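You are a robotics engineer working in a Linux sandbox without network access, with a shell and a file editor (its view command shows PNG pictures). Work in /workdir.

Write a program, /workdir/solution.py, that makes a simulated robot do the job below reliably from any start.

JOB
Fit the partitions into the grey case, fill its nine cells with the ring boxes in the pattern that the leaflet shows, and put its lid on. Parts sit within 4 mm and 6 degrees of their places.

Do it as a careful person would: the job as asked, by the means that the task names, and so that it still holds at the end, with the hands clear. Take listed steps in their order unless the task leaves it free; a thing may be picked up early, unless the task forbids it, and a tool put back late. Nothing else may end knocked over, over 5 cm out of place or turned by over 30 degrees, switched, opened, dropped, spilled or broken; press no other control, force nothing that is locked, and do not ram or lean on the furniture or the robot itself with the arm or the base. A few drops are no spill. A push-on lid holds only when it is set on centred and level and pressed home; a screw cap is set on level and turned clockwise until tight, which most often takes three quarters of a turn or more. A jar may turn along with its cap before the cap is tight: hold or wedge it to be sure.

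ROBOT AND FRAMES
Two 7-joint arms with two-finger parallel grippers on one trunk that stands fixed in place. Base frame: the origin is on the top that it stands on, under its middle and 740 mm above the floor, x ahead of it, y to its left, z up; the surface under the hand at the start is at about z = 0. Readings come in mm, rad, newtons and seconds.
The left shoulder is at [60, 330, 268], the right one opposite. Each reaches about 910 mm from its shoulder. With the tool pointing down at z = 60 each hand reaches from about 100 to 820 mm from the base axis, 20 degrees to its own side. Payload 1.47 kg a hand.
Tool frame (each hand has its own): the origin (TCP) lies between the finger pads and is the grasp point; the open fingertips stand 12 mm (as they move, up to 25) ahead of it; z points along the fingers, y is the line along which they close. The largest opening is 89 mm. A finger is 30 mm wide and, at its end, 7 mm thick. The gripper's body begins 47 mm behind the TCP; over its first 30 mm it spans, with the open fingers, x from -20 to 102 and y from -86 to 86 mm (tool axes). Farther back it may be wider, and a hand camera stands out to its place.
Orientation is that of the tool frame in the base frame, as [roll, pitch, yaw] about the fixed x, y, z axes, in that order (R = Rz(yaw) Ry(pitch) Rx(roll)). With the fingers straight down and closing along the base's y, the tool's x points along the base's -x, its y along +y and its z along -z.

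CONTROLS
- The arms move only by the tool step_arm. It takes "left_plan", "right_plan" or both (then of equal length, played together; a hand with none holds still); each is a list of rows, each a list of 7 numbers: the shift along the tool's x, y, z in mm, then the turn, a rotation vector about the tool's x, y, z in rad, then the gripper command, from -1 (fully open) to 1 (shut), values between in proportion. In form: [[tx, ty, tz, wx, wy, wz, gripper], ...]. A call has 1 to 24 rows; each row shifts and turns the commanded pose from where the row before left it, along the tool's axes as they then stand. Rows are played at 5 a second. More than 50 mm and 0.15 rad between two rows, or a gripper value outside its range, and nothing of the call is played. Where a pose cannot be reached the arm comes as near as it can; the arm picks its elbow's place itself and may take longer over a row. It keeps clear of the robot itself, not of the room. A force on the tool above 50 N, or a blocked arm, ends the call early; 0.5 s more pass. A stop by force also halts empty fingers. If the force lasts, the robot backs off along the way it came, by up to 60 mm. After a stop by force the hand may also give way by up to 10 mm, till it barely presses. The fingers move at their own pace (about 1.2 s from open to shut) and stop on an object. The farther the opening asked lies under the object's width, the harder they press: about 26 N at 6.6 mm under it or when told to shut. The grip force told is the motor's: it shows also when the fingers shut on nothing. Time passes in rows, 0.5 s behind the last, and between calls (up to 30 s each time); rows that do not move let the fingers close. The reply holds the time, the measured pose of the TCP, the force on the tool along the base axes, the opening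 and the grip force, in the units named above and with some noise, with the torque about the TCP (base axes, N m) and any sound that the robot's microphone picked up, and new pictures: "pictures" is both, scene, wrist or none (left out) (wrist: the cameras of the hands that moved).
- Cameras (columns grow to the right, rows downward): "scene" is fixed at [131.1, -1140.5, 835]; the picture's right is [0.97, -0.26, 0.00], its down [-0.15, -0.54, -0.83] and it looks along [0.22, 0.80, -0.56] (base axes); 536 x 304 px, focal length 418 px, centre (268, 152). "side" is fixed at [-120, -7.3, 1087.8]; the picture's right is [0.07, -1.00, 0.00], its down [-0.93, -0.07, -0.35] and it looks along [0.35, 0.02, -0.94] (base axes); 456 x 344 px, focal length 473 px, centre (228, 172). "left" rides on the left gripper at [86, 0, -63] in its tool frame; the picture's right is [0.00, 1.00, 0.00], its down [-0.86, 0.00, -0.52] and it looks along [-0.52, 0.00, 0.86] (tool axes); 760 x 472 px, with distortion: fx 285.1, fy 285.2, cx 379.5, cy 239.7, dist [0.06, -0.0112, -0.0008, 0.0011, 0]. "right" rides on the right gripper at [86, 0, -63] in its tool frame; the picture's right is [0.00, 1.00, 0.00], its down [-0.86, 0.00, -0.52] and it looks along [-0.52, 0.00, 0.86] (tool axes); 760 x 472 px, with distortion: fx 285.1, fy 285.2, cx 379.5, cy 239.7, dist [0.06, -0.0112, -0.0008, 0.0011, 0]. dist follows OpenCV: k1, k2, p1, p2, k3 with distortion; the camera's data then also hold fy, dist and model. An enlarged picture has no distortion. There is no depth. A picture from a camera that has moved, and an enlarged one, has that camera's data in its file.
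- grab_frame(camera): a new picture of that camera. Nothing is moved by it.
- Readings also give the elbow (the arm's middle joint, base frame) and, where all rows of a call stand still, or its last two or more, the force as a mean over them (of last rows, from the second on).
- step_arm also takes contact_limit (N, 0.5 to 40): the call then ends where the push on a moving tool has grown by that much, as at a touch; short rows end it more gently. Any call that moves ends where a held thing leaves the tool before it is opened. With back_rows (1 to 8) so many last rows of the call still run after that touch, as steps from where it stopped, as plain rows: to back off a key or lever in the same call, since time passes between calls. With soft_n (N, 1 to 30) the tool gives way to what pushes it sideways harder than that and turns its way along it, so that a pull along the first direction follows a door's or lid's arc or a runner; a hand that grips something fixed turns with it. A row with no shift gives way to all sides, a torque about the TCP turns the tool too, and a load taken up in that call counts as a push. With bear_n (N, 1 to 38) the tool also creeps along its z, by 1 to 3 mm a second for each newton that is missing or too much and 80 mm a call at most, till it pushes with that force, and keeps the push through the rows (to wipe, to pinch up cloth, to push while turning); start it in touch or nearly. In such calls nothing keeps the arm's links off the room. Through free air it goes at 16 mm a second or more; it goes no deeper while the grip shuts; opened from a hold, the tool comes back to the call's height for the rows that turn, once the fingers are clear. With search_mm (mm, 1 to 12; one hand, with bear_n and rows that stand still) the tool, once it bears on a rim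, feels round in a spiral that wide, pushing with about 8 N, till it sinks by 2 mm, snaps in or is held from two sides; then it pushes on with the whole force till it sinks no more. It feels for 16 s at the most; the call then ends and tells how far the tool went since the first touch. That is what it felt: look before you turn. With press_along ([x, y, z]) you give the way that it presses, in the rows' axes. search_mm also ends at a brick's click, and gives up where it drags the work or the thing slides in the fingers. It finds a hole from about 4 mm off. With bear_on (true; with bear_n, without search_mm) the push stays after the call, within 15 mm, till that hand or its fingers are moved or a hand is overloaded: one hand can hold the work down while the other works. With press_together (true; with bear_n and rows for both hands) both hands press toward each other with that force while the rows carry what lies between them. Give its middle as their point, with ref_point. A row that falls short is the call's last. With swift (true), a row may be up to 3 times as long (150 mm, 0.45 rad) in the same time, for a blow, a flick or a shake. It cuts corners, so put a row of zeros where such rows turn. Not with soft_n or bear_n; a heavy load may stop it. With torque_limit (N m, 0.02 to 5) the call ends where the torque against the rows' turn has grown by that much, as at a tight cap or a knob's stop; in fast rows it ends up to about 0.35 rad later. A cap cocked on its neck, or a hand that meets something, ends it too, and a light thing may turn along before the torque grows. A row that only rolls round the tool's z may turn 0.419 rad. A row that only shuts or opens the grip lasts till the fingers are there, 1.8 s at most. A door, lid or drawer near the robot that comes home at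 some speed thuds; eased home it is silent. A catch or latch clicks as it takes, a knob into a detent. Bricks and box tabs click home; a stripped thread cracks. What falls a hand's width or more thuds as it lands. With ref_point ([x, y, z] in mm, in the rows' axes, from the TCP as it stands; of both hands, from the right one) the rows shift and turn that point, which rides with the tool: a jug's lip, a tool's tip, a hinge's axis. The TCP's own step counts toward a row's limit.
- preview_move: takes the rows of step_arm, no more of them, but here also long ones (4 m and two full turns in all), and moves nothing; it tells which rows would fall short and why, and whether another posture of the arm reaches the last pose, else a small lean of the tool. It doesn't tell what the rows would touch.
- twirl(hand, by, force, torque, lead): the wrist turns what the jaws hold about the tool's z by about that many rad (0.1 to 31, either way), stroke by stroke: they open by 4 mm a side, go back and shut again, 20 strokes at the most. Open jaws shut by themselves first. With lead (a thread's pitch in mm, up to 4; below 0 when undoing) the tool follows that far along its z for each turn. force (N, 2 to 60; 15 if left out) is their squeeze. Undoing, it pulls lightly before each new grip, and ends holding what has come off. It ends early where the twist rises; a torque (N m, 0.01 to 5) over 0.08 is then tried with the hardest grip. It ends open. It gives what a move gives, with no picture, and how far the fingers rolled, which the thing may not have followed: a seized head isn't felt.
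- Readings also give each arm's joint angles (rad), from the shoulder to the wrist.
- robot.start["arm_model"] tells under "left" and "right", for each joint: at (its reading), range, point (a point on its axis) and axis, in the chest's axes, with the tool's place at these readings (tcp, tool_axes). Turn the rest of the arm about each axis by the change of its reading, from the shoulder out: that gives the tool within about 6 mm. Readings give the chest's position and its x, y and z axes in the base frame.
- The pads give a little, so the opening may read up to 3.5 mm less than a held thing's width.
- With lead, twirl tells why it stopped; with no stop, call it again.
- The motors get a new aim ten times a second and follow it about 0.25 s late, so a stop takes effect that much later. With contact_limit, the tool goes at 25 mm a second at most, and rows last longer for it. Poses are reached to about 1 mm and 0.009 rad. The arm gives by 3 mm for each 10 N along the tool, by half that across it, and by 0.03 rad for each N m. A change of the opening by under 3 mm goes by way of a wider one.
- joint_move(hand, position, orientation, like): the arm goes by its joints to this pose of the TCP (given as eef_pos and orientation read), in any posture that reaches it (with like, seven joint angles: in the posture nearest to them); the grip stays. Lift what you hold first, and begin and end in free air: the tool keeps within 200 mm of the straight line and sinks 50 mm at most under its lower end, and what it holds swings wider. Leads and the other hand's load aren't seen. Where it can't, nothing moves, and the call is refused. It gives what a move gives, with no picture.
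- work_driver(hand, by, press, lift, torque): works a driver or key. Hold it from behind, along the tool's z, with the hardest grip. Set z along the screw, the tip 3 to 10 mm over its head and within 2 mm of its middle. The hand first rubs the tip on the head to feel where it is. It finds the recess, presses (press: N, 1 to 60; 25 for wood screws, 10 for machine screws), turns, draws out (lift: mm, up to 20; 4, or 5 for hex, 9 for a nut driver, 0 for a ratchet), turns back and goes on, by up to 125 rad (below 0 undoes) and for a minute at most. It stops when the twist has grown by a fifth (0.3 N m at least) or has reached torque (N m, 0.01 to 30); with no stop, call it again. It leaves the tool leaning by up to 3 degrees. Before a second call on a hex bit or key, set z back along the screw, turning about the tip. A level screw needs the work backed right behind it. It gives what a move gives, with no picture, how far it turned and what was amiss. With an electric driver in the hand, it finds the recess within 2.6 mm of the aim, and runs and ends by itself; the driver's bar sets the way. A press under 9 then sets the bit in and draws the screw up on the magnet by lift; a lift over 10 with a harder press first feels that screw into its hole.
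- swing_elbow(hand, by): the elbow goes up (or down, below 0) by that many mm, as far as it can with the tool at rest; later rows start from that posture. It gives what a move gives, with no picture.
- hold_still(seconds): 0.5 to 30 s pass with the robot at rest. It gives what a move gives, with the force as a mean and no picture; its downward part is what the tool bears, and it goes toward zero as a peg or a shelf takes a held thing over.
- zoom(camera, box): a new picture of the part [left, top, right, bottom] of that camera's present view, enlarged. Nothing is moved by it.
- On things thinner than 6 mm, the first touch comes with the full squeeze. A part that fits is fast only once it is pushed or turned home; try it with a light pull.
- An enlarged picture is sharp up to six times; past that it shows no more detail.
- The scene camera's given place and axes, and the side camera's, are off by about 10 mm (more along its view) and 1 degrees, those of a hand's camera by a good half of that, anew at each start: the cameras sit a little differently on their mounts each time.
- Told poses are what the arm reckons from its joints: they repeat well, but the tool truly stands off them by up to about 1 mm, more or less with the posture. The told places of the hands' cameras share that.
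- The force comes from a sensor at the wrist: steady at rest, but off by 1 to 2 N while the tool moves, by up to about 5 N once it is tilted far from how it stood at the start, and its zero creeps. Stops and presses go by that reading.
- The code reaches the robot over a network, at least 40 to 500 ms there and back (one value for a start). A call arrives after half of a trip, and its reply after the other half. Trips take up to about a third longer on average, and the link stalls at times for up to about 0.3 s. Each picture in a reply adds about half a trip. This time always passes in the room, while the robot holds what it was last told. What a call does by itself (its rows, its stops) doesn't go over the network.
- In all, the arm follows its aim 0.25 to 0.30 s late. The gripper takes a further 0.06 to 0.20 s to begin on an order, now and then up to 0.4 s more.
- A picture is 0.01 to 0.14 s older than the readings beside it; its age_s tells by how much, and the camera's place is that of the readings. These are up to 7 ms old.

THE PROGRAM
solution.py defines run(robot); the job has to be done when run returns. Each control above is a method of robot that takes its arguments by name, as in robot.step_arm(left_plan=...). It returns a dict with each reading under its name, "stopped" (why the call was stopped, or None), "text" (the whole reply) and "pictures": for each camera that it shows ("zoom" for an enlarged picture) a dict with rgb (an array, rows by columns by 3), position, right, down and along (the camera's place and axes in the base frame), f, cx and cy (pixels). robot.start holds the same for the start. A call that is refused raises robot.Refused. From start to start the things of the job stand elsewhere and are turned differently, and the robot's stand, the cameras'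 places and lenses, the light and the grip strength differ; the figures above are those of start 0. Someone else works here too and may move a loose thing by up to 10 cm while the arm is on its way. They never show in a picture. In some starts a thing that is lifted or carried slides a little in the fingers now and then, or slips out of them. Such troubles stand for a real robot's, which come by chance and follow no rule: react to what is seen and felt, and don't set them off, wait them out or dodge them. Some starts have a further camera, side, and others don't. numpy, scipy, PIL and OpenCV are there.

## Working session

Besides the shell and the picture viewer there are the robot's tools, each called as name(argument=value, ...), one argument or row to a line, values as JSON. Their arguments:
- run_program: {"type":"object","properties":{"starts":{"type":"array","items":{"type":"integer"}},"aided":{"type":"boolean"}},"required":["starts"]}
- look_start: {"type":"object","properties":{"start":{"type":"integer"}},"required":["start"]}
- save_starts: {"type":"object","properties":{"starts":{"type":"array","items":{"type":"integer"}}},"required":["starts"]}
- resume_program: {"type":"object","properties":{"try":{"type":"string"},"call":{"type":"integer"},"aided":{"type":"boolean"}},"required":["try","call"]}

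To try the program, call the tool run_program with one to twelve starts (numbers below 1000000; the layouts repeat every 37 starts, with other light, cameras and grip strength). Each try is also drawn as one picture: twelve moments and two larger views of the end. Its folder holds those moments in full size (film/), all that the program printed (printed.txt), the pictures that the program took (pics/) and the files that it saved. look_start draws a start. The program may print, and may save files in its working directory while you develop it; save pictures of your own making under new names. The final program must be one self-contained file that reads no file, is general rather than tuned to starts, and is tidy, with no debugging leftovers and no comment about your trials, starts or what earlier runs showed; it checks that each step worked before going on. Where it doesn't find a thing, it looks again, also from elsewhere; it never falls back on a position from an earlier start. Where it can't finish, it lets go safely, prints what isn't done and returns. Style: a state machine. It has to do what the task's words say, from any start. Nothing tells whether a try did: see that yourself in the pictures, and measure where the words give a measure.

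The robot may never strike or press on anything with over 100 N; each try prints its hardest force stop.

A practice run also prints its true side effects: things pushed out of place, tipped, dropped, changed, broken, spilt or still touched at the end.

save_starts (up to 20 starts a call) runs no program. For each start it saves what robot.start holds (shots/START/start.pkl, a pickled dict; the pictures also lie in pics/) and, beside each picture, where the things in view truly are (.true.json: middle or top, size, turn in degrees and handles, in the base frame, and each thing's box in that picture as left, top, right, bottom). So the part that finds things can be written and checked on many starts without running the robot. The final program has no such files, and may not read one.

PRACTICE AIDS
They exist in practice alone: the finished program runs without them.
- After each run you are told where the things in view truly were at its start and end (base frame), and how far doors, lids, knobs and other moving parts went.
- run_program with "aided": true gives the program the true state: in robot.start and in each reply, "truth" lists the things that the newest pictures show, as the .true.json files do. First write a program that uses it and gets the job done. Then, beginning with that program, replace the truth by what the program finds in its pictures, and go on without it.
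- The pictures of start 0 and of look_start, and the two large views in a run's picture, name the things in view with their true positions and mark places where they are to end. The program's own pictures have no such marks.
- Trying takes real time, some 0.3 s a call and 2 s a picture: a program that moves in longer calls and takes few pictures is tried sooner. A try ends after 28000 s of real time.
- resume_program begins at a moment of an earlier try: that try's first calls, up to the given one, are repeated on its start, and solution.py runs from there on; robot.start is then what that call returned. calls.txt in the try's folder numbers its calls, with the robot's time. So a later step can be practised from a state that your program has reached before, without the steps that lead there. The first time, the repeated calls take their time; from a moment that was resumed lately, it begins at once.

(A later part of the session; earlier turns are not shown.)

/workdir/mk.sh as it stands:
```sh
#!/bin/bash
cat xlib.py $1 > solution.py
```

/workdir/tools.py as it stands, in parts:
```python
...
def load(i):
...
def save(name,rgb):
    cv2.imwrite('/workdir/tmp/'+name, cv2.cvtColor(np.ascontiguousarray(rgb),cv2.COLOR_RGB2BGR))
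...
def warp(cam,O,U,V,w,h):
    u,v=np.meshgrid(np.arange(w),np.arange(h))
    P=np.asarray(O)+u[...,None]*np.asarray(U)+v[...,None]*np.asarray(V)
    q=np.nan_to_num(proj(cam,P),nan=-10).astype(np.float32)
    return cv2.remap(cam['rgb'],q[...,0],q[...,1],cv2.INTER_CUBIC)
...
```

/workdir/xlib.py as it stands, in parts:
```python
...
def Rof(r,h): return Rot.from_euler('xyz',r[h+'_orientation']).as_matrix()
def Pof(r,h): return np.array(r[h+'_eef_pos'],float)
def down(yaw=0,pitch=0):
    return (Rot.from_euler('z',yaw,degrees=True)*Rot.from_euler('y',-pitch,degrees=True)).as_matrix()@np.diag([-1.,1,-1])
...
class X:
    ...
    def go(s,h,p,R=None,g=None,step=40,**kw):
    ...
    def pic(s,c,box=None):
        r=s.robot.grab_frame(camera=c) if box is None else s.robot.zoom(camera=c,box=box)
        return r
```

View /workdir/tmp/a.png

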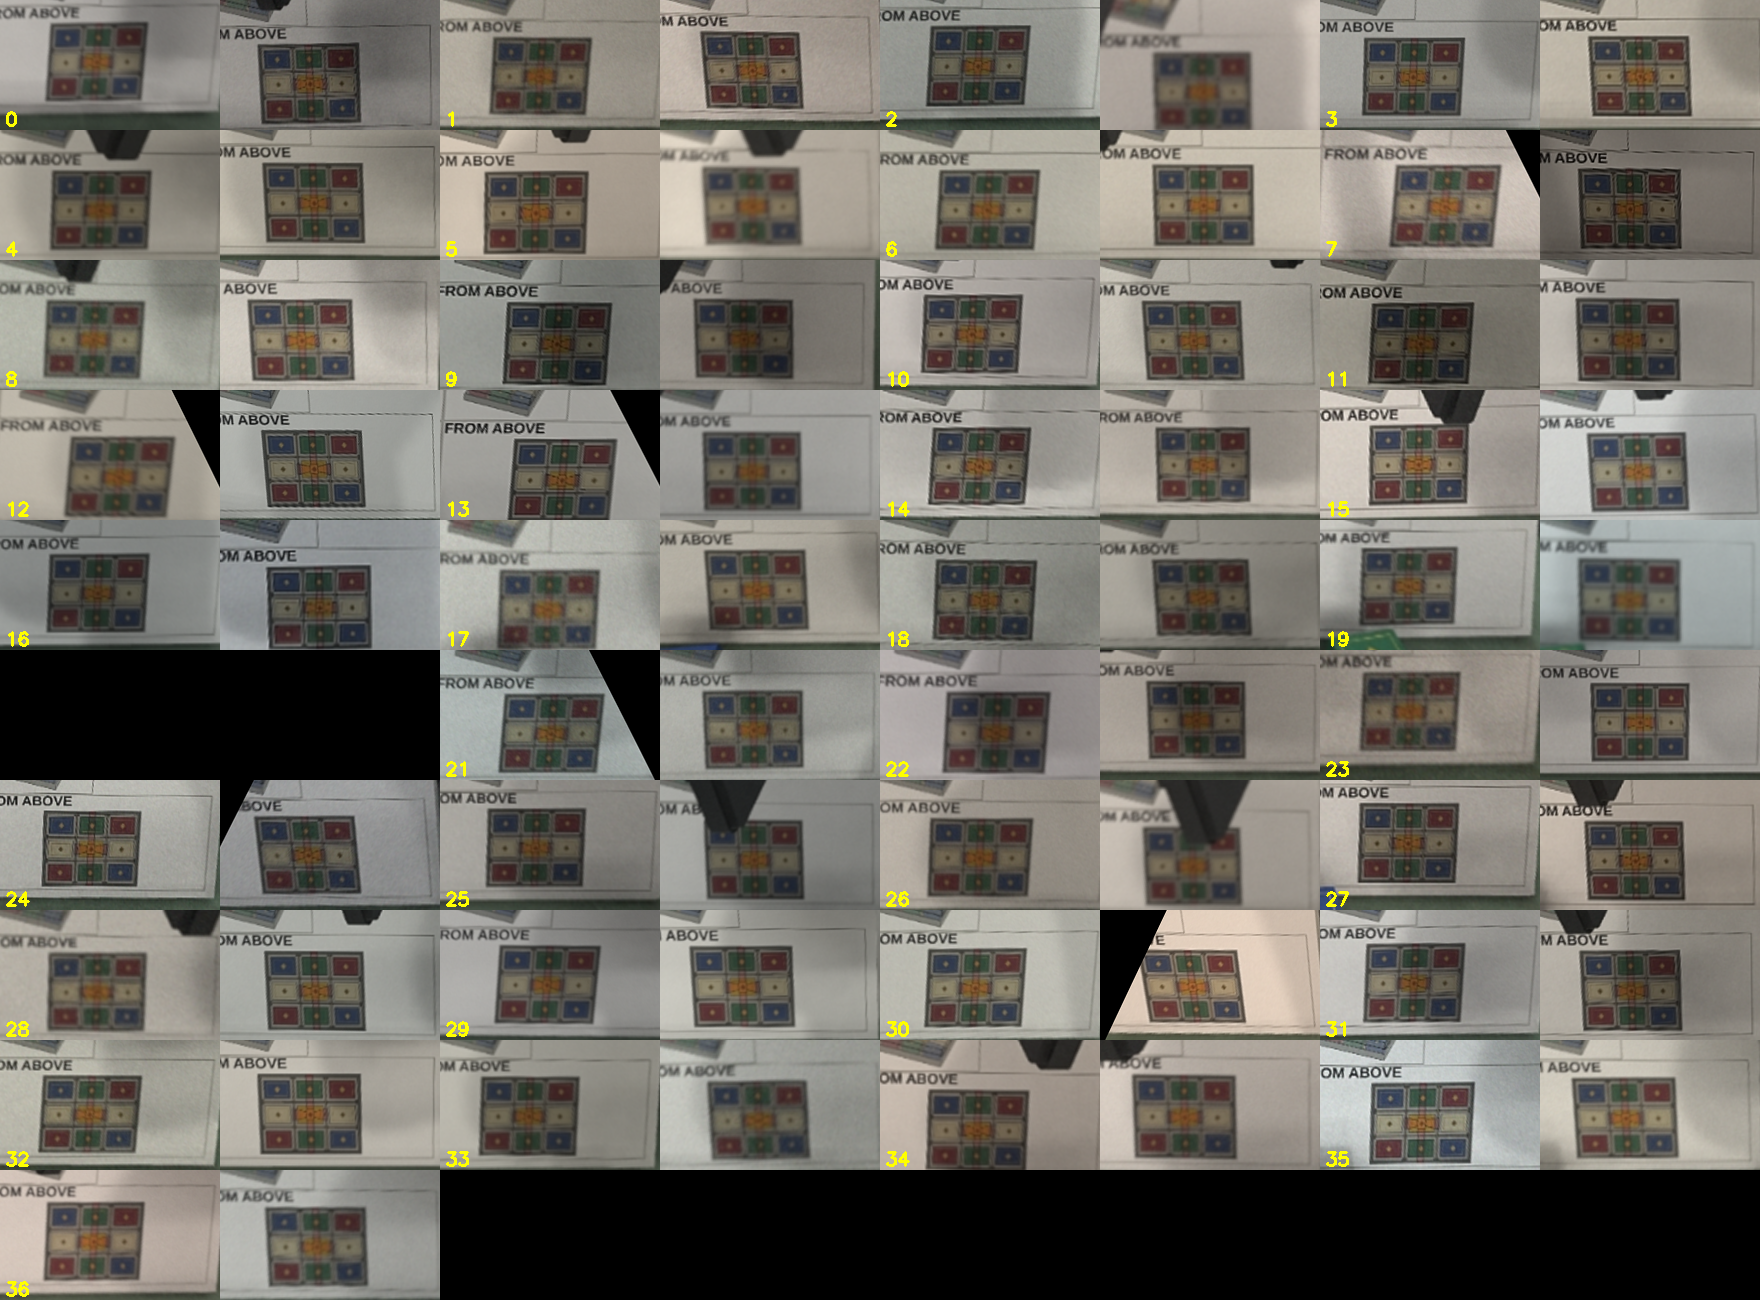

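```bash
cd /workdir; python3 -c "
from tools import *
rows=[]
for i in (20,19,17):
    s,T=load(i)
    P=s['pictures']
    rows.append(np.hstack([cv2.resize(P[c]['rgb'],(int(P[c]['rgb'].shape[1]*320/P[c]['rgb'].shape[0]),320)) for c in ('scene','side','left','right')]))
save('a.png',np.vstack(rows))
"
```

```text
(no output)
```

View /workdir/tmp/a.png

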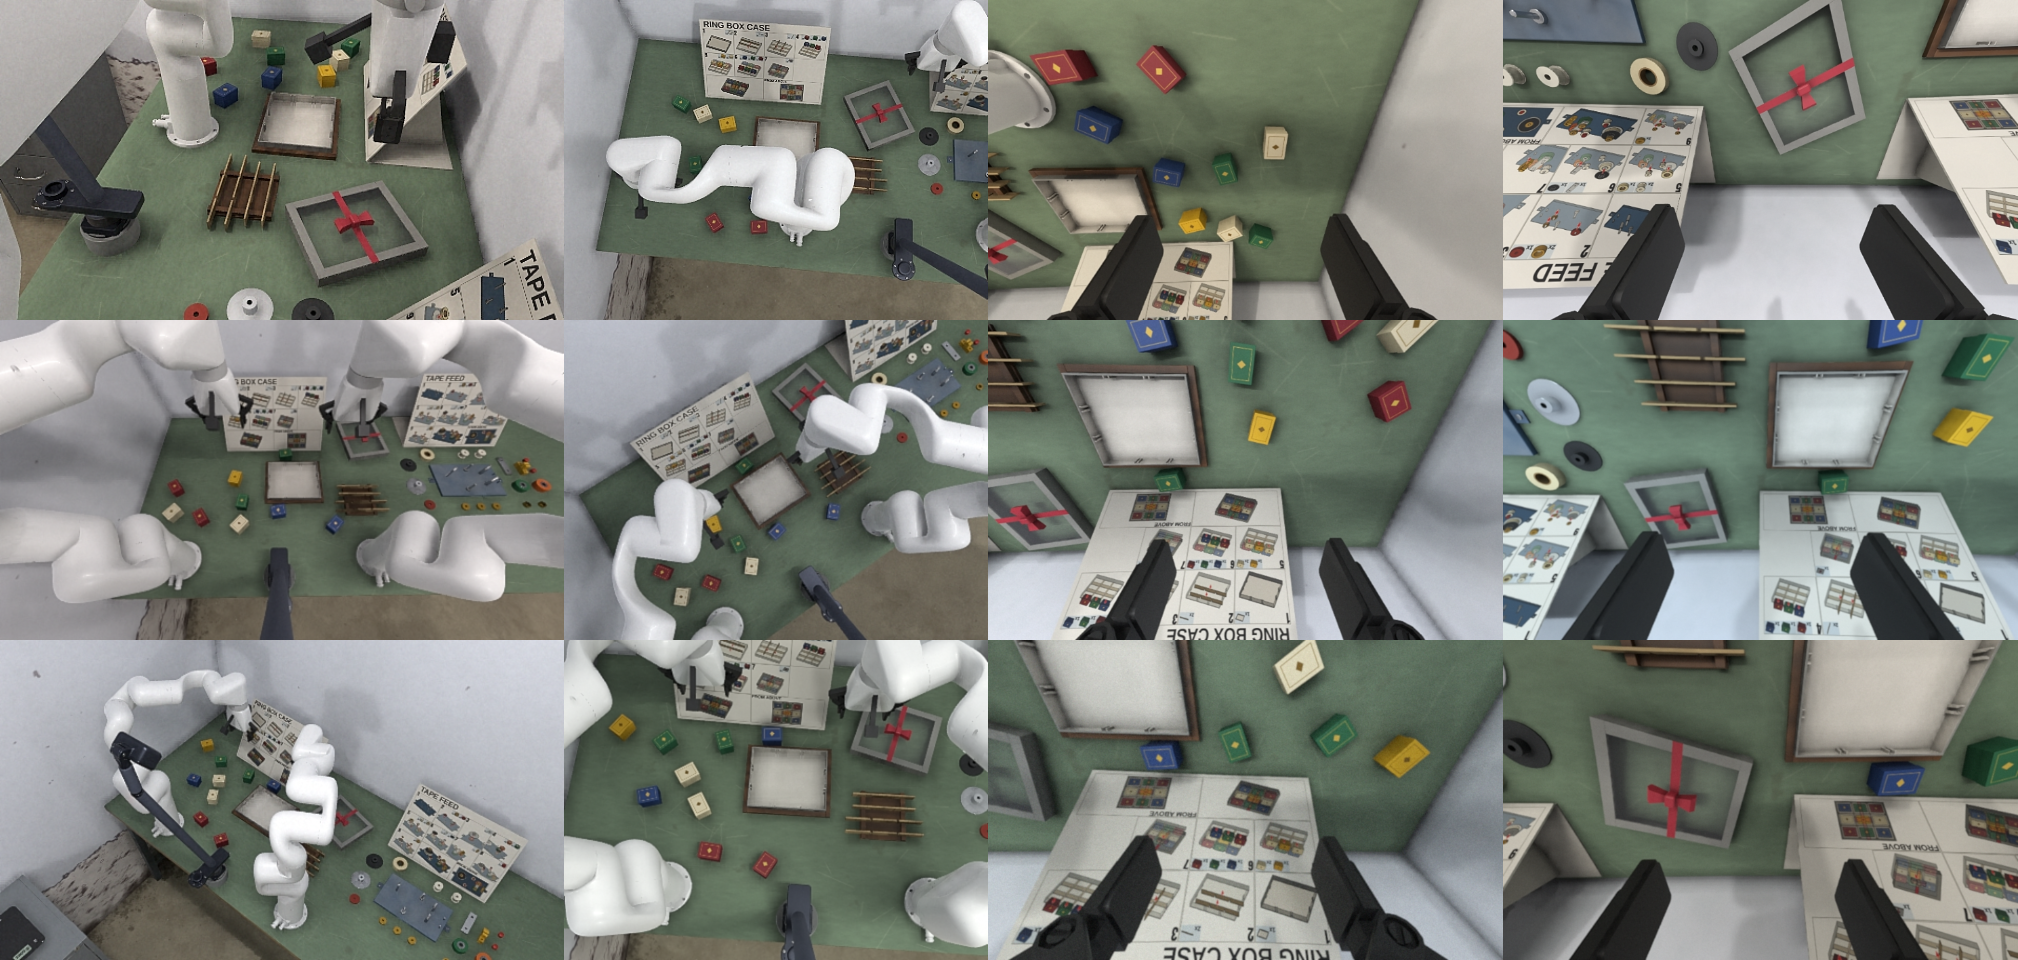

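```bash
cd /workdir; cat > e2.py <<'E'
def run(robot):
    x=X(robot)
    def pv(h,p,R):
        P0,R0=Pof(x.r,h),Rof(x.r,h)
        rv=Rot.from_matrix(R0.T@R).as_rotvec()
        p=np.array(p,float)
        r=robot.preview_move(**{h+'_plan':[[*(R0.T@(p+[0,0,100]-P0)),*rv,-1],[0,0,100,0,0,0,-1]]})
        print('PV',h,p,'\n   ',r['text'], [k for k in r])
    pv('right',[179,-365,40],down(90))
    pv('right',[179,-365,40],down(-90))
    pv('right',[229,-315,40],down(90))
    pv('right',[229,-315,40],down(-90))
    pv('left',[179,-365,40],down(-90))
    pv('left',[171,319,40],down(0))
    pv('left',[171,319,40],down(90))
    pv('right',[171,319,40],down(90))
    pv('left',[17,454,40],down(90))
    pv('left',[17,454,40],down(170))
    pv('left',[400,200,40],down(0))
    # finger tips against the table at several openings
    x.go('left',[330,330,330],down())
    x.go('right',[330,-430,120],down())
    for g in (-1,-0.5,-0.2,0.1,0.5,1):
        x.go('right',[330,-430,45],down(),g=g)
        x.r=robot.step_arm(right_plan=[[0,0,0,0,0,0,g]]*3,pictures='wrist')
        x.go('right',[330,-430,32],down(),g=g)
        x.go('right',[330,-430,5],down(),step=1.2,contact_limit=4)
        x.r=robot.hold_still(seconds=0.5)
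        print(x.r['text'] if g==1 else (x.r['right_eef_pos'],x.r['right_contact_force']))
        x.go('right',[330,-430,45],down())
    x.go('right',[330,-430,150],down(),g=-1)
    # close looks at the case
    for k,(p,yaw,pit) in enumerate([([400,-10,200],0,-25),([365,40,200],90,-25),([365,-60,200],-90,-25),([330,-10,120],0,0),([365,-10,70],0,0),([365,-10,70],90,0),([365,-10,70],-90,0)]):
        x.go('right',p,down(yaw,pit))
        x.r=robot.hold_still(seconds=0.5)
        r=x.pic('right')
        print('VIEW',k,r.get('right_eef_pos'))
        if k>=4:
            x.pic('right',[280,200,480,324])
            x.pic('right',[310,230,437,309])
    x.go('right',[365,-10,200],down())
E
./mk.sh e2.py
```

```text
(no output)
```

run_program(
  starts=[0],
)

```text
start 0: the program ran to its end; ended at 104 s after 80 calls; force stops 0; side effects: none; picture: runs/005_start0/film.png
truly, at the start (base frame, mm): long partition middle [229.0, -265.0, 17.0], turned -90.0 degrees; short partition middle [297.0, -265.0, 17.0], turned -90.0 degrees; long partition middle [263.0, -265.0, 17.0], turned -90.0 degrees; short partition middle [331.0, -265.0, 17.0], turned -90.0 degrees; red ring box middle [192.0, 100.0, 20.0], turned 158.0 degrees; green ring box middle [206.0, 307.0, 20.0], turned 88.0 degrees; blue ring box middle [192.0, 10.0, 20.0], turned 109.0 degrees; cream ring box middle [381.0, 315.0, 20.0], turned -24.0 degrees; yellow ring box middle [405.0, 183.0, 20.0], turned -91.0 degrees; cream ring box middle [503.0, 338.0, 20.0], turned -121.0 degrees; blue ring box middle [161.0, 209.0, 20.0], turned -24.0 degrees; green ring box middle [187.0, -70.0, 20.0], turned -120.0 degrees; red ring box middle [335.0, 399.0, 20.0], turned -38.0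 degrees; window lid middle [498.0, -299.0, 24.0], turned 5.0 degrees; trade case middle [365.0, -10.0, 13.0], turned -90.0 degrees; case leaflet middle [578.0, 47.0, 133.0], turned -89.0 degrees
truly, at the end (base frame, mm): long partition middle [229.0, -265.0, 17.0], turned -90.0 degrees; short partition middle [297.0, -265.0, 17.0], turned -90.0 degrees; long partition middle [263.0, -265.0, 17.0], turned -90.0 degrees; short partition middle [331.0, -265.0, 17.0], turned -90.0 degrees; red ring box middle [192.0, 100.0, 20.0], turned 158.0 degrees; green ring box middle [206.0, 307.0, 20.0], turned 88.0 degrees; blue ring box middle [192.0, 10.0, 20.0], turned 109.0 degrees; cream ring box middle [381.0, 315.0, 20.0], turned -24.0 degrees; yellow ring box middle [405.0, 183.0, 20.0], turned -91.0 degrees; cream ring box middle [503.0, 338.0, 20.0], turned -121.0 degrees; blue ring box middle [161.0, 209.0, 20.0], turned -24.0 degrees; green ring box middle [187.0, -70.0, 20.0], turned -120.0 degrees; red ring box middle [335.0, 399.0, 20.0], turned -38.0 degrees; window lid middle [498.0, -299.0, 24.0], turned 5.0 degrees; trade case middle [365.0, -10.0, 13.0], turned -90.0 degrees; case leaflet middle [578.0, 47.0, 133.0], turned -89.0 degrees
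> [330.1, -429.4, 24.3] [3.138, -0.007, -3.141] F [-0.2, 0.4, 0.5] T [-0.04, 0.01, 0.0] w 0.0 21.1 stopped in row 9 (right hand): the force on the tool changed by as much as was asked; the commanded pose now lies on the row's line, as far along as the tool got t 57.6
t: 58.8
left_eef_pos: [329.8, 329.6, 330.5]
left_orientation: [3.142, 0.0, 3.141]
left_contact_force: [-0.1, 0.3, 0.1]
left_mean force: [-0.06, 0.12, 0.0]
left_wrist_torque: [-0.05, -0.01, -0.01]
left_grip_width: 88.8
left_grip_force: 0.0
left_joint angles: [0.524, -0.778, -0.339, 2.349, -0.236, 1.543, -2.855]
left_elbow: [-79.0, 430.0, 511.0]
right_eef_pos: [330.1, -429.4, 24.3]
right_orientation: [3.138, -0.007, -3.141]
right_contact_force: [-0.2, 0.0, 0.4]
right_mean force: [0.01, 0.13, 0.41]
right_wrist_torque: [-0.01, -0.01, 0.01]
right_grip_width: 0.0
right_grip_force: 21.4
right_joint angles: [0.956, -0.663, -1.531, 2.796, -1.122, 0.754, -2.714]
right_elbow: [0.0, -506.0, 500.3]
chest position: [-0.1, 0.1, 268.0]
chest axes: [[1.0, 0.0, 0.0], [0.0, 1.0, 0.0], [0.0, 0.0, 1.0]]
right go [ 330 -430   45] -> [329.7, -430.1, 45.6] [-3.141, 0.003, -3.14] F [0.1, 0.6, -0.5] T [-0.1, 0.01, -0.01] w 0.0 21.0 None t 59.8
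right go [ 330 -430  150] -> [329.7, -429.5, 149.6] [-3.141, 0.003, -3.14] F [0.6, 0.0, -0.1] T [0.0, 0.08, -0.01] w 69.9 0.0 None t 61.1
right go [400 -10 200] -> [401.1, -9.9, 198.6] [-3.136, -0.436, -3.141] F [0.3, -0.4, -0.2] T [0.04, 0.05, -0.04] w 88.8 0.1 None t 64.0
VIEW 0 None
right go [365  40 200] -> [366.2, 40.4, 200.9] [3.14, -0.433, -1.576] F [0.4, 0.3, -0.6] T [-0.05, 0.04, -0.01] w 88.8 0.0 None t 68.8
VIEW 1 None
right go [365 -60 200] -> [365.2, -59.8, 200.6] [-3.136, -0.435, 1.564] F [0.6, 0.2, -0.4] T [-0.04, 0.1, 0.04] w 88.8 0.0 None t 76.8
VIEW 2 None
right go [330 -10 120] -> [330.2, -10.2, 120.1] [-3.142, 0.005, -3.141] F [0.1, 0.3, -0.3] T [-0.04, 0.02, 0.0] w 88.8 0.0 None t 81.6
VIEW 3 None
right go [365 -10  70] -> [365.0, -10.0, 69.4] [-3.141, -0.005, -3.138] F [0.2, 0.6, 0.0] T [-0.1, 0.01, 0.01] w 88.8 0.1 None t 84.2
VIEW 4 None
right go [365 -10  70] -> [365.4, -9.7, 70.8] [-3.137, 0.002, -1.571] F [-0.1, 0.2, -0.1] T [-0.05, -0.02, 0.0] w 88.8 0.0 None t 89.7
VIEW 5 None
right go [365 -10  70] -> [364.7, -9.8, 71.0] [-3.138, 0.003, 1.571] F [0.0, 0.3, 0.0] T [-0.03, 0.0, 0.0] w 88.8 0.0 None t 98.2
VIEW 6 None
right go [365 -10 200] -> [364.9, -10.3, 199.8] [3.137, -0.002, -3.14] F [-0.1, 0.4, -0.2] T [-0.06, -0.01, 0.0] w 88.8 0.1 None t 103.7
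```

```bash
cd /workdir; head -70 runs/005_start0/printed.txt | cut -c1-420; ls runs/005_start0/pics/*.png | xargs -n1 basename | tr '\n' ' '
```

```text
PV right [ 179. -365.   40.] 
    right hand would fall short: row 1, 2 (row 1: joint 2, 7 at its end (1 is at the shoulder); short by 81.0 mm and 0.367 rad; no clear posture reaches the last pose from here) ['stopped', 'text', 'right hand would fall short', 'pictures']
PV right [ 179. -365.   40.] 
    right hand would fall short: row 1, 2 (row 1: the arm would meet the robot's body; short by 36.0 mm and 0.157 rad; no clear posture reaches the last pose from here) ['stopped', 'text', 'right hand would fall short', 'pictures']
PV right [ 229. -315.   40.] 
    right hand would fall short: row 1, 2 (row 1: joint 2, 7 at its end (1 is at the shoulder); short by 46.0 mm and 0.262 rad; another posture of the arm reaches the last pose) ['stopped', 'text', 'right hand would fall short', 'pictures']
PV right [ 229. -315.   40.] 
    every row is in reach ['stopped', 'text', 'every row is in reach', 'pictures']
PV left [ 179. -365.   40.] 
    left hand would fall short: row 1, 2 (row 1: the arm would meet the other arm; short by 76.0 mm and 0.175 rad; no clear posture reaches the last pose from here) ['stopped', 'text', 'left hand would fall short', 'pictures']
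PV left [171. 319.  40.] 
    left hand would fall short: row 1, 2 (row 1: the arm would meet the robot's body; short by 89.0 mm and 0.0 rad; no clear posture reaches the last pose from here) ['stopped', 'text', 'left hand would fall short', 'pictures']
PV left [171. 319.  40.] 
    left hand would fall short: row 1, 2 (row 1: the arm would meet the robot's body; short by 46.0 mm and 0.262 rad; no clear posture reaches the last pose from here) ['stopped', 'text', 'left hand would fall short', 'pictures']
PV right [171. 319.  40.] 
    right hand would fall short: row 1, 2 (row 1: the arm would meet the other arm; short by 55.0 mm and 0.14 rad; no clear posture reaches the last pose from here) ['stopped', 'text', 'right hand would fall short', 'pictures']
PV left [ 17. 454.  40.] 
    left hand would fall short: row 1, 2 (row 1: the arm would meet the robot's body; short by 210.0 mm and 0.75 rad; no clear posture reaches the last pose from here; it does with the tool turned by [-0.367, -0.367, 0.0] rad about the base axes) ['stopped', 'text', 'left hand would fall short', 'pictures']
PV left [ 17. 454.  40.] 
    left hand would fall short: row 1, 2 (row 1: the arm would meet the robot's body; short by 235.0 mm and 1.571 rad; no clear posture reaches the last pose from here; it does with the tool turned by [-0.209, -0.157, 0.0] rad about the base axes) ['stopped', 'text', 'left hand would fall short', 'pictures']
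PV left [400. 200.  40.] 
    every row is in reach ['stopped', 'text', 'every row is in reach', 'pictures']
left go [330 330 330] -> [329.7, 329.6, 330.5] [-3.14, 0.003, -3.14] F [0.2, 0.3, 0.2] T [-0.05, 0.04, -0.01] w 88.8 0.0 None t 3.4
right go [ 330 -430  120] -> [330.5, -430.7, 120.0] [-3.142, 0.0, -3.14] F [-0.2, 0.4, -0.1] T [-0.06, -0.02, -0.01] w 88.8 0.1 None t 6.5
right go [ 330 -430   45] -> [329.9, -429.9, 45.4] [-3.142, -0.002, 3.141] F [-0.3, -0.4, -0.5] T [0.06, -0.05, 0.01] w 88.8 0.1 None t 7.7
right go [ 330 -430   32] -> [330.1, -430.9, 32.2] [-3.142, -0.002, -3.14] F [-0.4, 0.4, -0.3] T [-0.06, -0.06, 0.01] w 88.8 0.0 None t 10.0
right go [ 330 -430    5] -> [330.4, -430.1, 14.8] [-3.14, 0.0, 3.135] F [-0.3, 0.7, 0.5] T [-0.11, 0.0, -0.01] w 88.8 0.2 stopped in row 17 (right hand): the force on the tool changed by as much as was asked; the commanded pose now lies on the row's line, as far along as the tool got t 14.1
([330.5, -430.1, 14.8], [-0.3, 0.1, 0.5])
right go [ 330 -430   45] -> [329.9, -430.6, 45.4] [-3.14, 0.001, -3.14] F [0.3, 0.4, -0.7] T [-0.06, 0.04, 0.0] w 88.8 0.1 None t 16.4
right go [ 330 -430   45] -> [330.3, -429.6, 45.2] [-3.14, 0.0, -3.14] F [0.2, 0.1, -0.2] T [-0.02, 0.03, 0.0] w 66.9 0.1 None t 17.8
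right go [ 330 -430   32] -> [330.3, -430.2, 32.7] [-3.14, 0.0, -3.14] F [-0.3, -0.1, -0.6] T [0.03, -0.04, 0.02] w 66.9 0.0 None t 21.0
right go [ 330 -430    5] -> [330.0, -430.2, 19.4] [-3.14, 0.0, -3.14] F [0.0, -0.9, 0.3] T [0.11, 0.02, 0.01] w 66.9 0.0 stopped in row 13 (right hand): the force on the tool changed by as much as was asked; the commanded pose now lies on the row's line, as far along as the tool got t 24.2
([330.0, -430.2, 19.5], [0.1, -0.9, 0.3])
right go [ 330 -430   45] -> [330.1, -430.4, 45.8] [3.135, 0.003, -3.14] F [-0.1, 0.2, -0.1] T [-0.04, -0.03, 0.01] w 66.9 0.1 None t 26.3
right go [ 330 -430   45] -> [330.4, -430.2, 44.3] [-3.14, 0.0, -3.14] F [0.2, 0.3, -0.9] T [-0.03, 0.03, -0.01] w 52.8 0.1 None t 27.8
right go [ 330 -430   32] -> [329.7, -429.9, 31.6] [-3.14, 0.0, 3.135] F [0.1, -0.3, -1.2] T [0.02, 0.02, 0.0] w 52.8 0.0 None t 30.1
right go [ 330 -430    5] -> [329.6, -429.8, 22.3] [-3.14, 0.0, 3.135] F [0.2, -0.3, 0.2] T [0.03, 0.01, 0.0] w 52.8 0.0 stopped in row 10 (right hand): the force on the tool changed by as much as was asked; the commanded pose now lies on the row's line, as far along as the tool got t 32.8
([329.5, -429.7, 22.3], [0.2, -0.2, 0.0])
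right go [ 330 -430   45] -> [329.8, -429.5, 45.4] [3.14, -0.004, -3.137] F [0.3, -0.3, -0.5] T [0.04, 0.05, 0.01] w 52.8 0.1 None t 34.9
right go [ 330 -430   45] -> [330.0, -430.3, 44.7] [3.142, 0.0, 3.141] F [0.1, 0.0, -0.2] T [0.01, 0.01, 0.0] w 39.9 0.0 None t 36.4
right go [ 330 -430   32] -> [330.1, -430.5, 32.2] [3.142, -0.002, 3.141] F [-0.2, 0.2, -0.3] T [-0.02, -0.02, 0.0] w 39.9 0.1 None t 38.7
right go [ 330 -430    5] -> [330.0, -430.0, 24.1] [3.142, 0.0, 3.141] F [-0.1, 0.1, -0.6] T [-0.02, -0.01, 0.01] w 39.9 0.0 stopped in row 8 (right hand): the force on the tool changed by as much as was asked; the commanded pose now lies on the row's line, as far along as the tool got t 41.1
([330.0, -429.9, 24.2], [-0.3, 0.3, -0.4])
right go [ 330 -430   45] -> [330.1, -430.4, 45.8] [3.142, 0.002, 3.141] F [0.3, 0.4, -0.3] T [-0.07, 0.03, 0.0] w 39.9 0.1 None t 43.2
right go [ 330 -430   45] -> [330.3, -429.4, 44.4] [3.142, 0.0, 3.141] F [0.3, -0.1, -0.3] T [0.01, 0.04, 0.0] w 21.9 0.0 None t 44.7
right go [ 330 -430   32] -> [329.4, -430.1, 31.6] [3.142, 0.0, 3.141] F [0.1, 0.1, 0.3] T [-0.02, 0.01, 0.01] w 21.9 0.1 None t 47.1
right go [ 330 -430    5] -> [329.8, -430.0, 25.2] [3.142, 0.0, 3.141] F [0.2, 0.1, -0.1] T [-0.04, 0.01, 0.01] w 21.9 0.3 stopped in row 8 (right hand): the force on the tool changed by as much as was asked; the commanded pose now lies on the row's line, as far along as the tool got t 49.3
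([329.7, -429.9, 25.2], [0.2, 0.1, -0.1])
right go [ 330 -430   45] -> [329.3, -430.2, 45.2] [3.142, 0.002, 3.141] F [0.0, -0.1, -0.8] T [0.02, 0.0, 0.0] w 21.9 0.0 None t 51.4
right go [ 330 -430   45] -> [330.5, -430.6, 44.9] [3.142, 0.002, 3.141] F [0.4, -0.1, -0.5] T [0.02, 0.06, 0.0] w 0.0 21.1 None t 52.9
right go [ 330 -430   32] -> [330.3, -430.0, 31.9] [3.138, -0.007, -3.141] F [0.2, 0.1, -0.2] T [-0.03, 0.03, 0.01] w 0.0 20.6 None t 55.2
right go [ 330 -430    5] -> [330.1, -429.4, 24.3] [3.138, -0.007, -3.141] F [-0.2, 0.4, 0.5] T [-0.04, 0.01, 0.0] w 0.0 21.1 stopped in row 9 (right hand): the force on the tool changed by as much as was asked; the commanded pose now lies on the row's line, as far along as the tool got t 57.6
t: 58.8
left_eef_pos: [329.8, 329.6, 330.5]
left_orientation: [3.142, 0.0, 3.141]
left_contact_force: [-0.1, 0.3, 0.1]
left_mean force: [-0.06, 0.12, 0.0]
left_wrist_torque: [-0.05, -0.01, -0.01]
left_grip_width: 88.8
left_grip_force: 0.0
left_joint angles: [0.524, -0.778, -0.339, 2.349, -0.236, 1.543, -2.855]
left_elbow: [-79.0, 430.0, 511.0]
right_eef_pos: [330.1, -429.4, 24.3]
right_orientation: [3.138, -0.007, -3.141]
right_contact_force: [-0.2, 0.0, 0.4]
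right_mean force: [0.01, 0.13, 0.41]
right_wrist_torque: [-0.01, -0.01, 0.01]
right_grip_width: 0.0
right_grip_force: 21.4
right_joint angles: [0.956, -0.663, -1.531, 2.796, -1.122, 0.754, -2.714]
000_left.png 000_right.png 000_scene.png 000_side.png 016_right.png 023_right.png 031_right.png 038_right.png 046_right.png 053_right.png 063_right.png 067_right.png 072_right.png 076_right.png 079_right.png 080_zoom.png 081_zoom.png 085_right.png 086_zoom.png 087_zoom.png 092_right.png 093_zoom.png 094_zoom.png 
```

```bash
cd /workdir; python3 -c "
import cv2,numpy as np
d='runs/005_start0/pics/'
I=lambda n:cv2.resize(cv2.imread(d+n+'.png'),(760,472))
a=np.vstack([np.hstack([I('079_right'),I('081_zoom')]),np.hstack([I('085_right'),I('086_zoom')]),np.hstack([I('031_right'),I('053_right')])])
cv2.imwrite('tmp/a.png',a)
"
```

```text
(no output)
```

View /workdir/tmp/a.png

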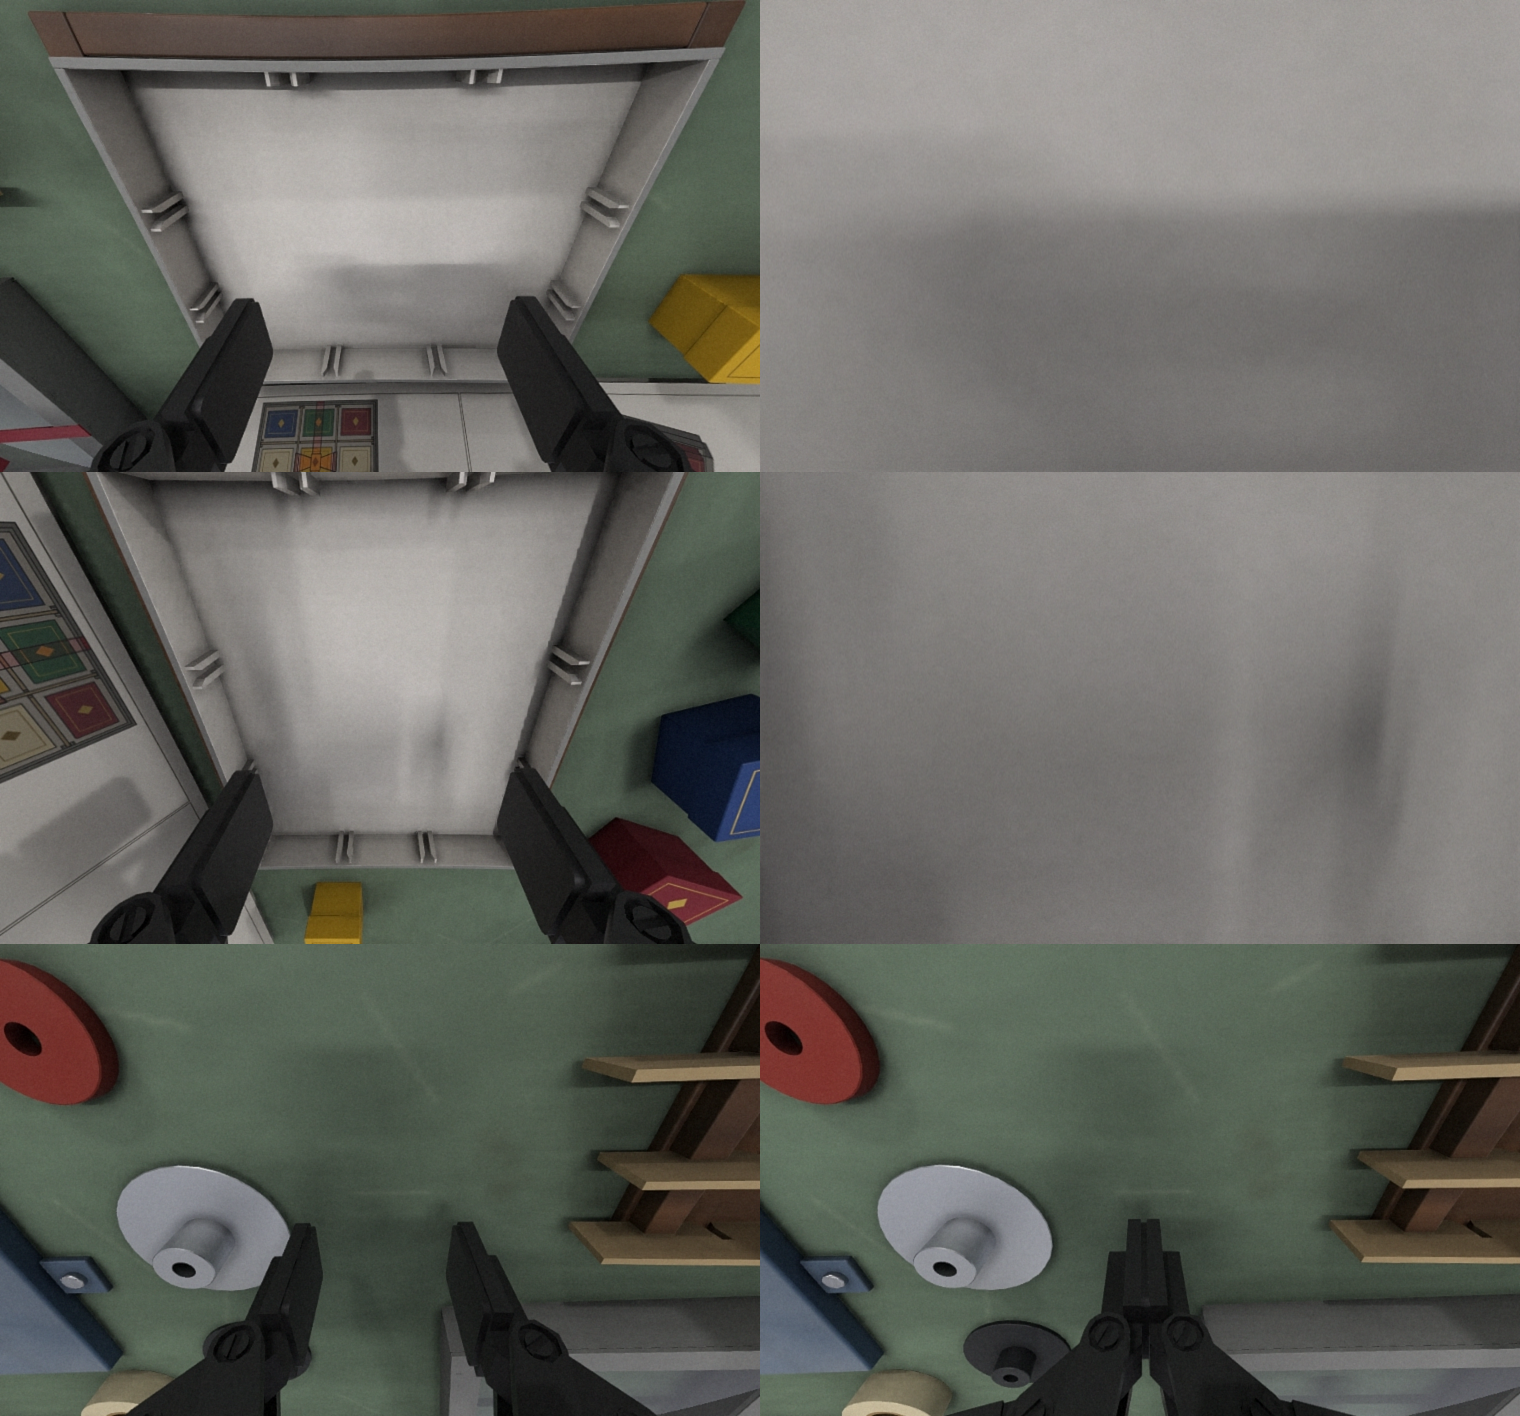

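```bash
cd /workdir; python3 -c "
from tools import *
acc=[]
for i in range(37):
    s,T=load(i)
    C=[t for t in T if t['name']=='trade case']
    c=C[0]['centre'] if C else [315,390,0]
    for k in ('scene','side'):
        cam=s['pictures'][k]
        if cam['along'][2]>-0.6: continue
        im=warp(cam,[c[0]+600,c[1]+900,0],[0,-2,0],[-2,0,0],950,650).astype(np.float32)
        im[im.sum(2)==0]=np.nan; acc.append(im)
m=np.nan_to_num(np.nanmedian(np.array(acc),0)).astype(np.uint8)
for k in range(0,950,50): cv2.line(m,(k,0),(k,8),(255,255,0)); cv2.putText(m,str(900-2*k),(k,20),0,0.35,(255,255,0))
for k in range(0,650,50): cv2.line(m,(0,k),(8,k),(255,255,0)); cv2.putText(m,str(600-2*k),(10,k+4),0,0.35,(255,255,0))
save('a.png',m)
" 2>/dev/null
```

```text
(no output)
```

View /workdir/tmp/a.png

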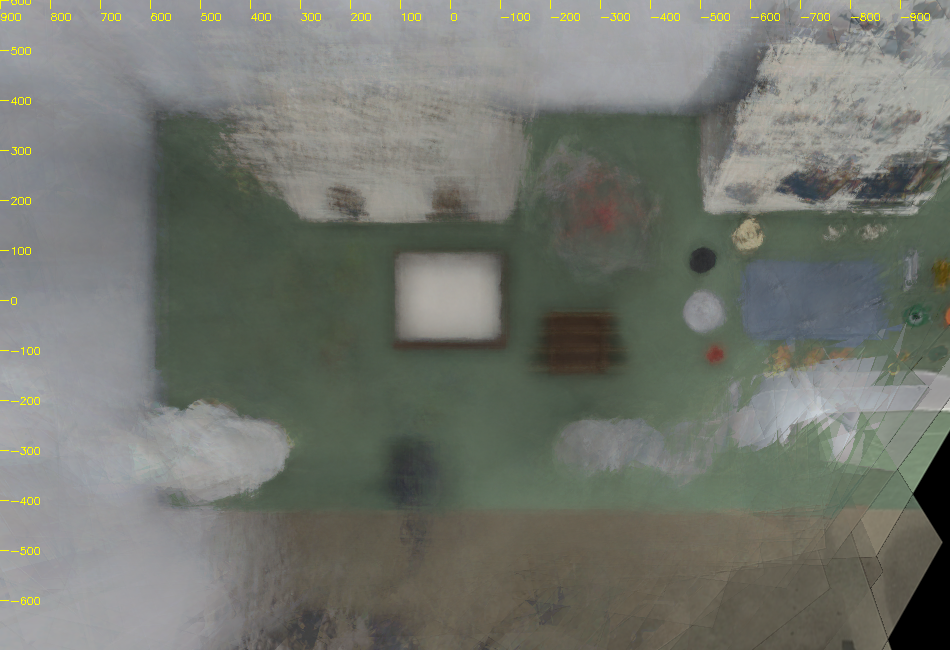

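```bash
cd /workdir; cat > e3.py <<'E'
def run(robot):
    x=X(robot); log=[]
    def go(h,p,yaw,pit=0):
        P0,R0=Pof(x.r,h),Rof(x.r,h)
        rr=rows(P0,R0,np.array(p,float),down(yaw,pit),-1)
        for i in range(0,len(rr),3):
            x.r=robot.step_arm(**{h+'_plan':rr[i:i+3]})
            log.append((h,{k:v for k,v in x.r.items() if k!='pictures'}))
        r=x.r
        print(h,p,yaw,'->',r[h+'_eef_pos'],r[h+'_joint angles'],r[h+'_elbow'],r['stopped'],r['t'], r['text'][:200] if not r['text'].startswith('t:') else '')
    def jm(h,p,yaw,like=None):
        try:
            kw={} if like is None else {'like':like}
            x.r=r=robot.joint_move(hand=h,position=p,orientation=list(Rot.from_matrix(down(yaw)).as_euler('xyz')),**kw)
            log.append((h,{k:v for k,v in x.r.items() if k!='pictures'}))
            print('JM',h,p,yaw,'->',r[h+'_eef_pos'],r[h+'_joint angles'],r[h+'_elbow'],r['stopped'],r['t'], r['text'][:200] if not r['text'].startswith('t:') else '')
        except robot.Refused as e: print('JM refused',h,p,yaw,e)
    go('right',[400,-400,250],0)
    for p,yaw in [([400,100,120],0),([365,-110,120],0),([365,-110,120],-90),([150,170,120],-90),([150,170,120],-150),([210,-120,120],-90),([350,280,120],-90),([350,280,120],0),([350,280,120],90),([470,150,120],0),([400,100,120],0),([365,-110,120],0),([365,-110,120],90),([400,100,120],0)]:
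        go('left',p,yaw)
    print(robot.swing_elbow(hand='left',by=-60)['text'])
    x.r=robot.hold_still(seconds=0.5)
    for p,yaw in [([400,110,120],0),([365,-110,120],0),([400,100,120],0)]:
        go('left',p,yaw)
    jm('left',[350,280,200],-90)
    jm('left',[350,280,200],-90,[0.2,-0.7,0,2.5,0,1.3,-1.3])
    go('left',[350,280,120],-90)
    jm('left',[400,200,300],0,[0.3,-0.3,0,2.1,0,1.3,-2.8])
    for p,yaw in [([365,-110,120],0),([365,-110,120],90),([330,-365,120],90),([229,-365,120],90),([330,-365,120],0),([330,-365,120],-90),([229,-365,120],-90),([179,-365,120],-90),([365,-110,120],-90),([400,-400,250],0)]:
        go('right',p,yaw)
    jm('right',[229,-365,120],90)
    jm('right',[179,-365,120],90)
    jm('right',[179,-365,120],-90)
    jm('right',[179,-300,120],-90)
    jm('right',[179,-430,120],-90)
    jm('right',[179,-430,120],90)
    jm('right',[179,-300,120],90)
    pickle.dump((robot.start['arm_model'],log),open('log.pkl','wb'))
E
./mk.sh e3.py
```

```text
(no output)
```

run_program(
  starts=[2],
)

```text
start 2: the program ran to its end; ended at 171 s after 103 calls; force stops 0; side effects: pressed on wall right with the arm or base; picture: runs/006_start2/film.png
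truly, at the start (base frame, mm): long partition middle [229.0, -365.0, 17.0], turned -90.0 degrees; short partition middle [297.0, -365.0, 17.0], turned -90.0 degrees; long partition middle [263.0, -365.0, 17.0], turned -90.0 degrees; short partition middle [331.0, -365.0, 17.0], turned -90.0 degrees; red ring box middle [229.0, 102.0, 20.0], turned -167.0 degrees; green ring box middle [146.0, 170.0, 20.0], turned -140.0 degrees; blue ring box middle [393.0, 115.0, 20.0], turned -63.0 degrees; cream ring box middle [351.0, 280.0, 20.0], turned -172.0 degrees; yellow ring box middle [277.0, 210.0, 20.0], turned -176.0 degrees; cream ring box middle [377.0, 196.0, 20.0], turned 0.0 degrees; blue ring box middle [216.0, -6.0, 20.0], turned 93.0 degrees; green ring box middle [207.0, -120.0, 20.0], turned 10.0 degrees; red ring box middle [472.0, 146.0, 20.0], turned -8.0 degrees; window lid middle [570.0, -385.0, 24.0], turned -26.0 degrees; case leaflet middle [625.0, -23.0, 133.0], turned -90.0 degrees; trade case middle [365.0, -110.0, 13.0], turned -90.0 degrees
truly, at the end (base frame, mm): long partition middle [229.0, -365.0, 17.0], turned -90.0 degrees; short partition middle [297.0, -365.0, 17.0], turned -90.0 degrees; long partition middle [263.0, -365.0, 17.0], turned -90.0 degrees; short partition middle [331.0, -365.0, 17.0], turned -90.0 degrees; red ring box middle [229.0, 102.0, 20.0], turned -167.0 degrees; green ring box middle [146.0, 170.0, 20.0], turned -140.0 degrees; blue ring box middle [393.0, 115.0, 20.0], turned -63.0 degrees; cream ring box middle [351.0, 280.0, 20.0], turned -172.0 degrees; yellow ring box middle [277.0, 210.0, 20.0], turned -176.0 degrees; cream ring box middle [377.0, 196.0, 20.0], turned 0.0 degrees; blue ring box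 middle [216.0, -6.0, 20.0], turned 93.0 degrees; green ring box middle [207.0, -120.0, 20.0], turned 10.0 degrees; red ring box middle [472.0, 146.0, 20.0], turned -8.0 degrees; window lid middle [570.0, -385.0, 24.0], turned -26.0 degrees; brake washer middle [255.0, -640.0, 4.0], turned -90.0 degrees; reel platter middle [340.0, -615.0, 12.0], turned -90.0 degrees
, 280.5, 200.3] [-1.358, -1.555, 0.963, 2.532, 1.044, 1.888, 0.728] [40.1, 35.2, 303.1] None 100.0 
left [350, 280, 120] -90 -> [350.0, 279.4, 119.7] [-1.049, -1.115, 1.176, 2.707, 1.03, 1.319, 0.939] [-25.0, 85.0, 415.1] None 102.3 
JM left [400, 200, 300] 0 -> [399.9, 200.5, 300.1] [0.328, -0.391, 0.028, 2.218, 0.014, 1.314, -2.793] [-0.2, 348.9, 559.1] None 107.6 
right [365, -110, 120] 0 -> [365.4, -109.7, 120.3] [1.405, -0.195, -0.782, 2.529, -0.202, 0.764, -2.36] [93.2, -356.2, 563.0] None 112.2 
right [365, -110, 120] 90 -> [365.3, -109.9, 120.2] [2.44, -1.974, -1.126, 2.396, -1.539, 2.155, -3.061] [303.0, -474.2, 173.9] None 119.6 
right [330, -365, 120] 90 -> [354.4, -142.4, 122.7] [2.358, -2.028, -1.096, 2.477, -1.511, 2.22, -3.06] [287.0, -489.9, 160.2] None 123.1 
right [229, -365, 120] 90 -> [325.3, -183.3, 124.8] [2.187, -2.019, -1.094, 2.606, -1.407, 2.213, -3.061] [257.0, -526.8, 162.8] None 126.6 
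right [330, -365, 120] 0 -> [330.7, -365.0, 120.3] [1.251, -1.651, -1.173, 2.733, -1.234, 1.805, -2.272] [14.0, -624.0, 265.0] None 132.9 
right [330, -365, 120] -90 -> [330.0, -365.2, 120.4] [1.152, -1.443, -1.169, 2.751, -1.152, 1.6, -0.778] [-12.9, -613.0, 326.0] None 140.3 
right [229, -365, 120] -90 -> [229.2, -364.9, 119.6] [0.735, -1.726, -0.958, 3.047, -0.976, 1.777, -0.918] [-130.1, -559.0, 253.1] None 141.8 
right [179, -365, 120] -90 -> [204.7, -364.3, 120.3] [0.623, -1.831, -0.885, 3.105, -0.894, 1.855, -0.979] [-152.9, -533.0, 225.0] None 143.2 
right [365, -110, 120] -90 -> [366.2, -110.5, 120.0] [2.08, -0.813, -1.375, 2.457, -0.916, 1.117, -0.258] [205.0, -484.9, 477.1] None 147.7 
right [400, -400, 250] 0 -> [397.9, -401.1, 248.5] [1.47, -1.431, -0.948, 2.288, -1.025, 1.918, -2.382] [73.2, -619.1, 339.0] None 155.1 
JM right [229, -365, 120] 90 -> [229.1, -365.0, 120.1] [-0.323, -1.171, 0.157, 3.142, 0.157, 1.173, 1.248] [-174.0, -243.1, 430.1] None 160.3 
JM refused right [179, -365, 120] 90 it found no way there; nothing moved
JM refused right [179, -365, 120] -90 it found no way there; nothing moved
JM refused right [179, -300, 120] -90 it found no way there; nothing moved
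JM right [179, -430, 120] -90 -> [178.8, -429.8, 119.9] [0.417, -0.651, -0.749, 2.817, 2.592, -0.909, 1.71] [-60.1, -422.1, 524.1] None 165.9 
JM right [179, -430, 120] 90 -> [179.2, -429.9, 119.9] [0.756, -0.949, -0.908, 2.876, 2.349, -1.124, -1.044] [-70.9, -510.9, 465.0] None 170.1 
JM refused right [179, -300, 120] 90 it found no way there; nothing moved
```

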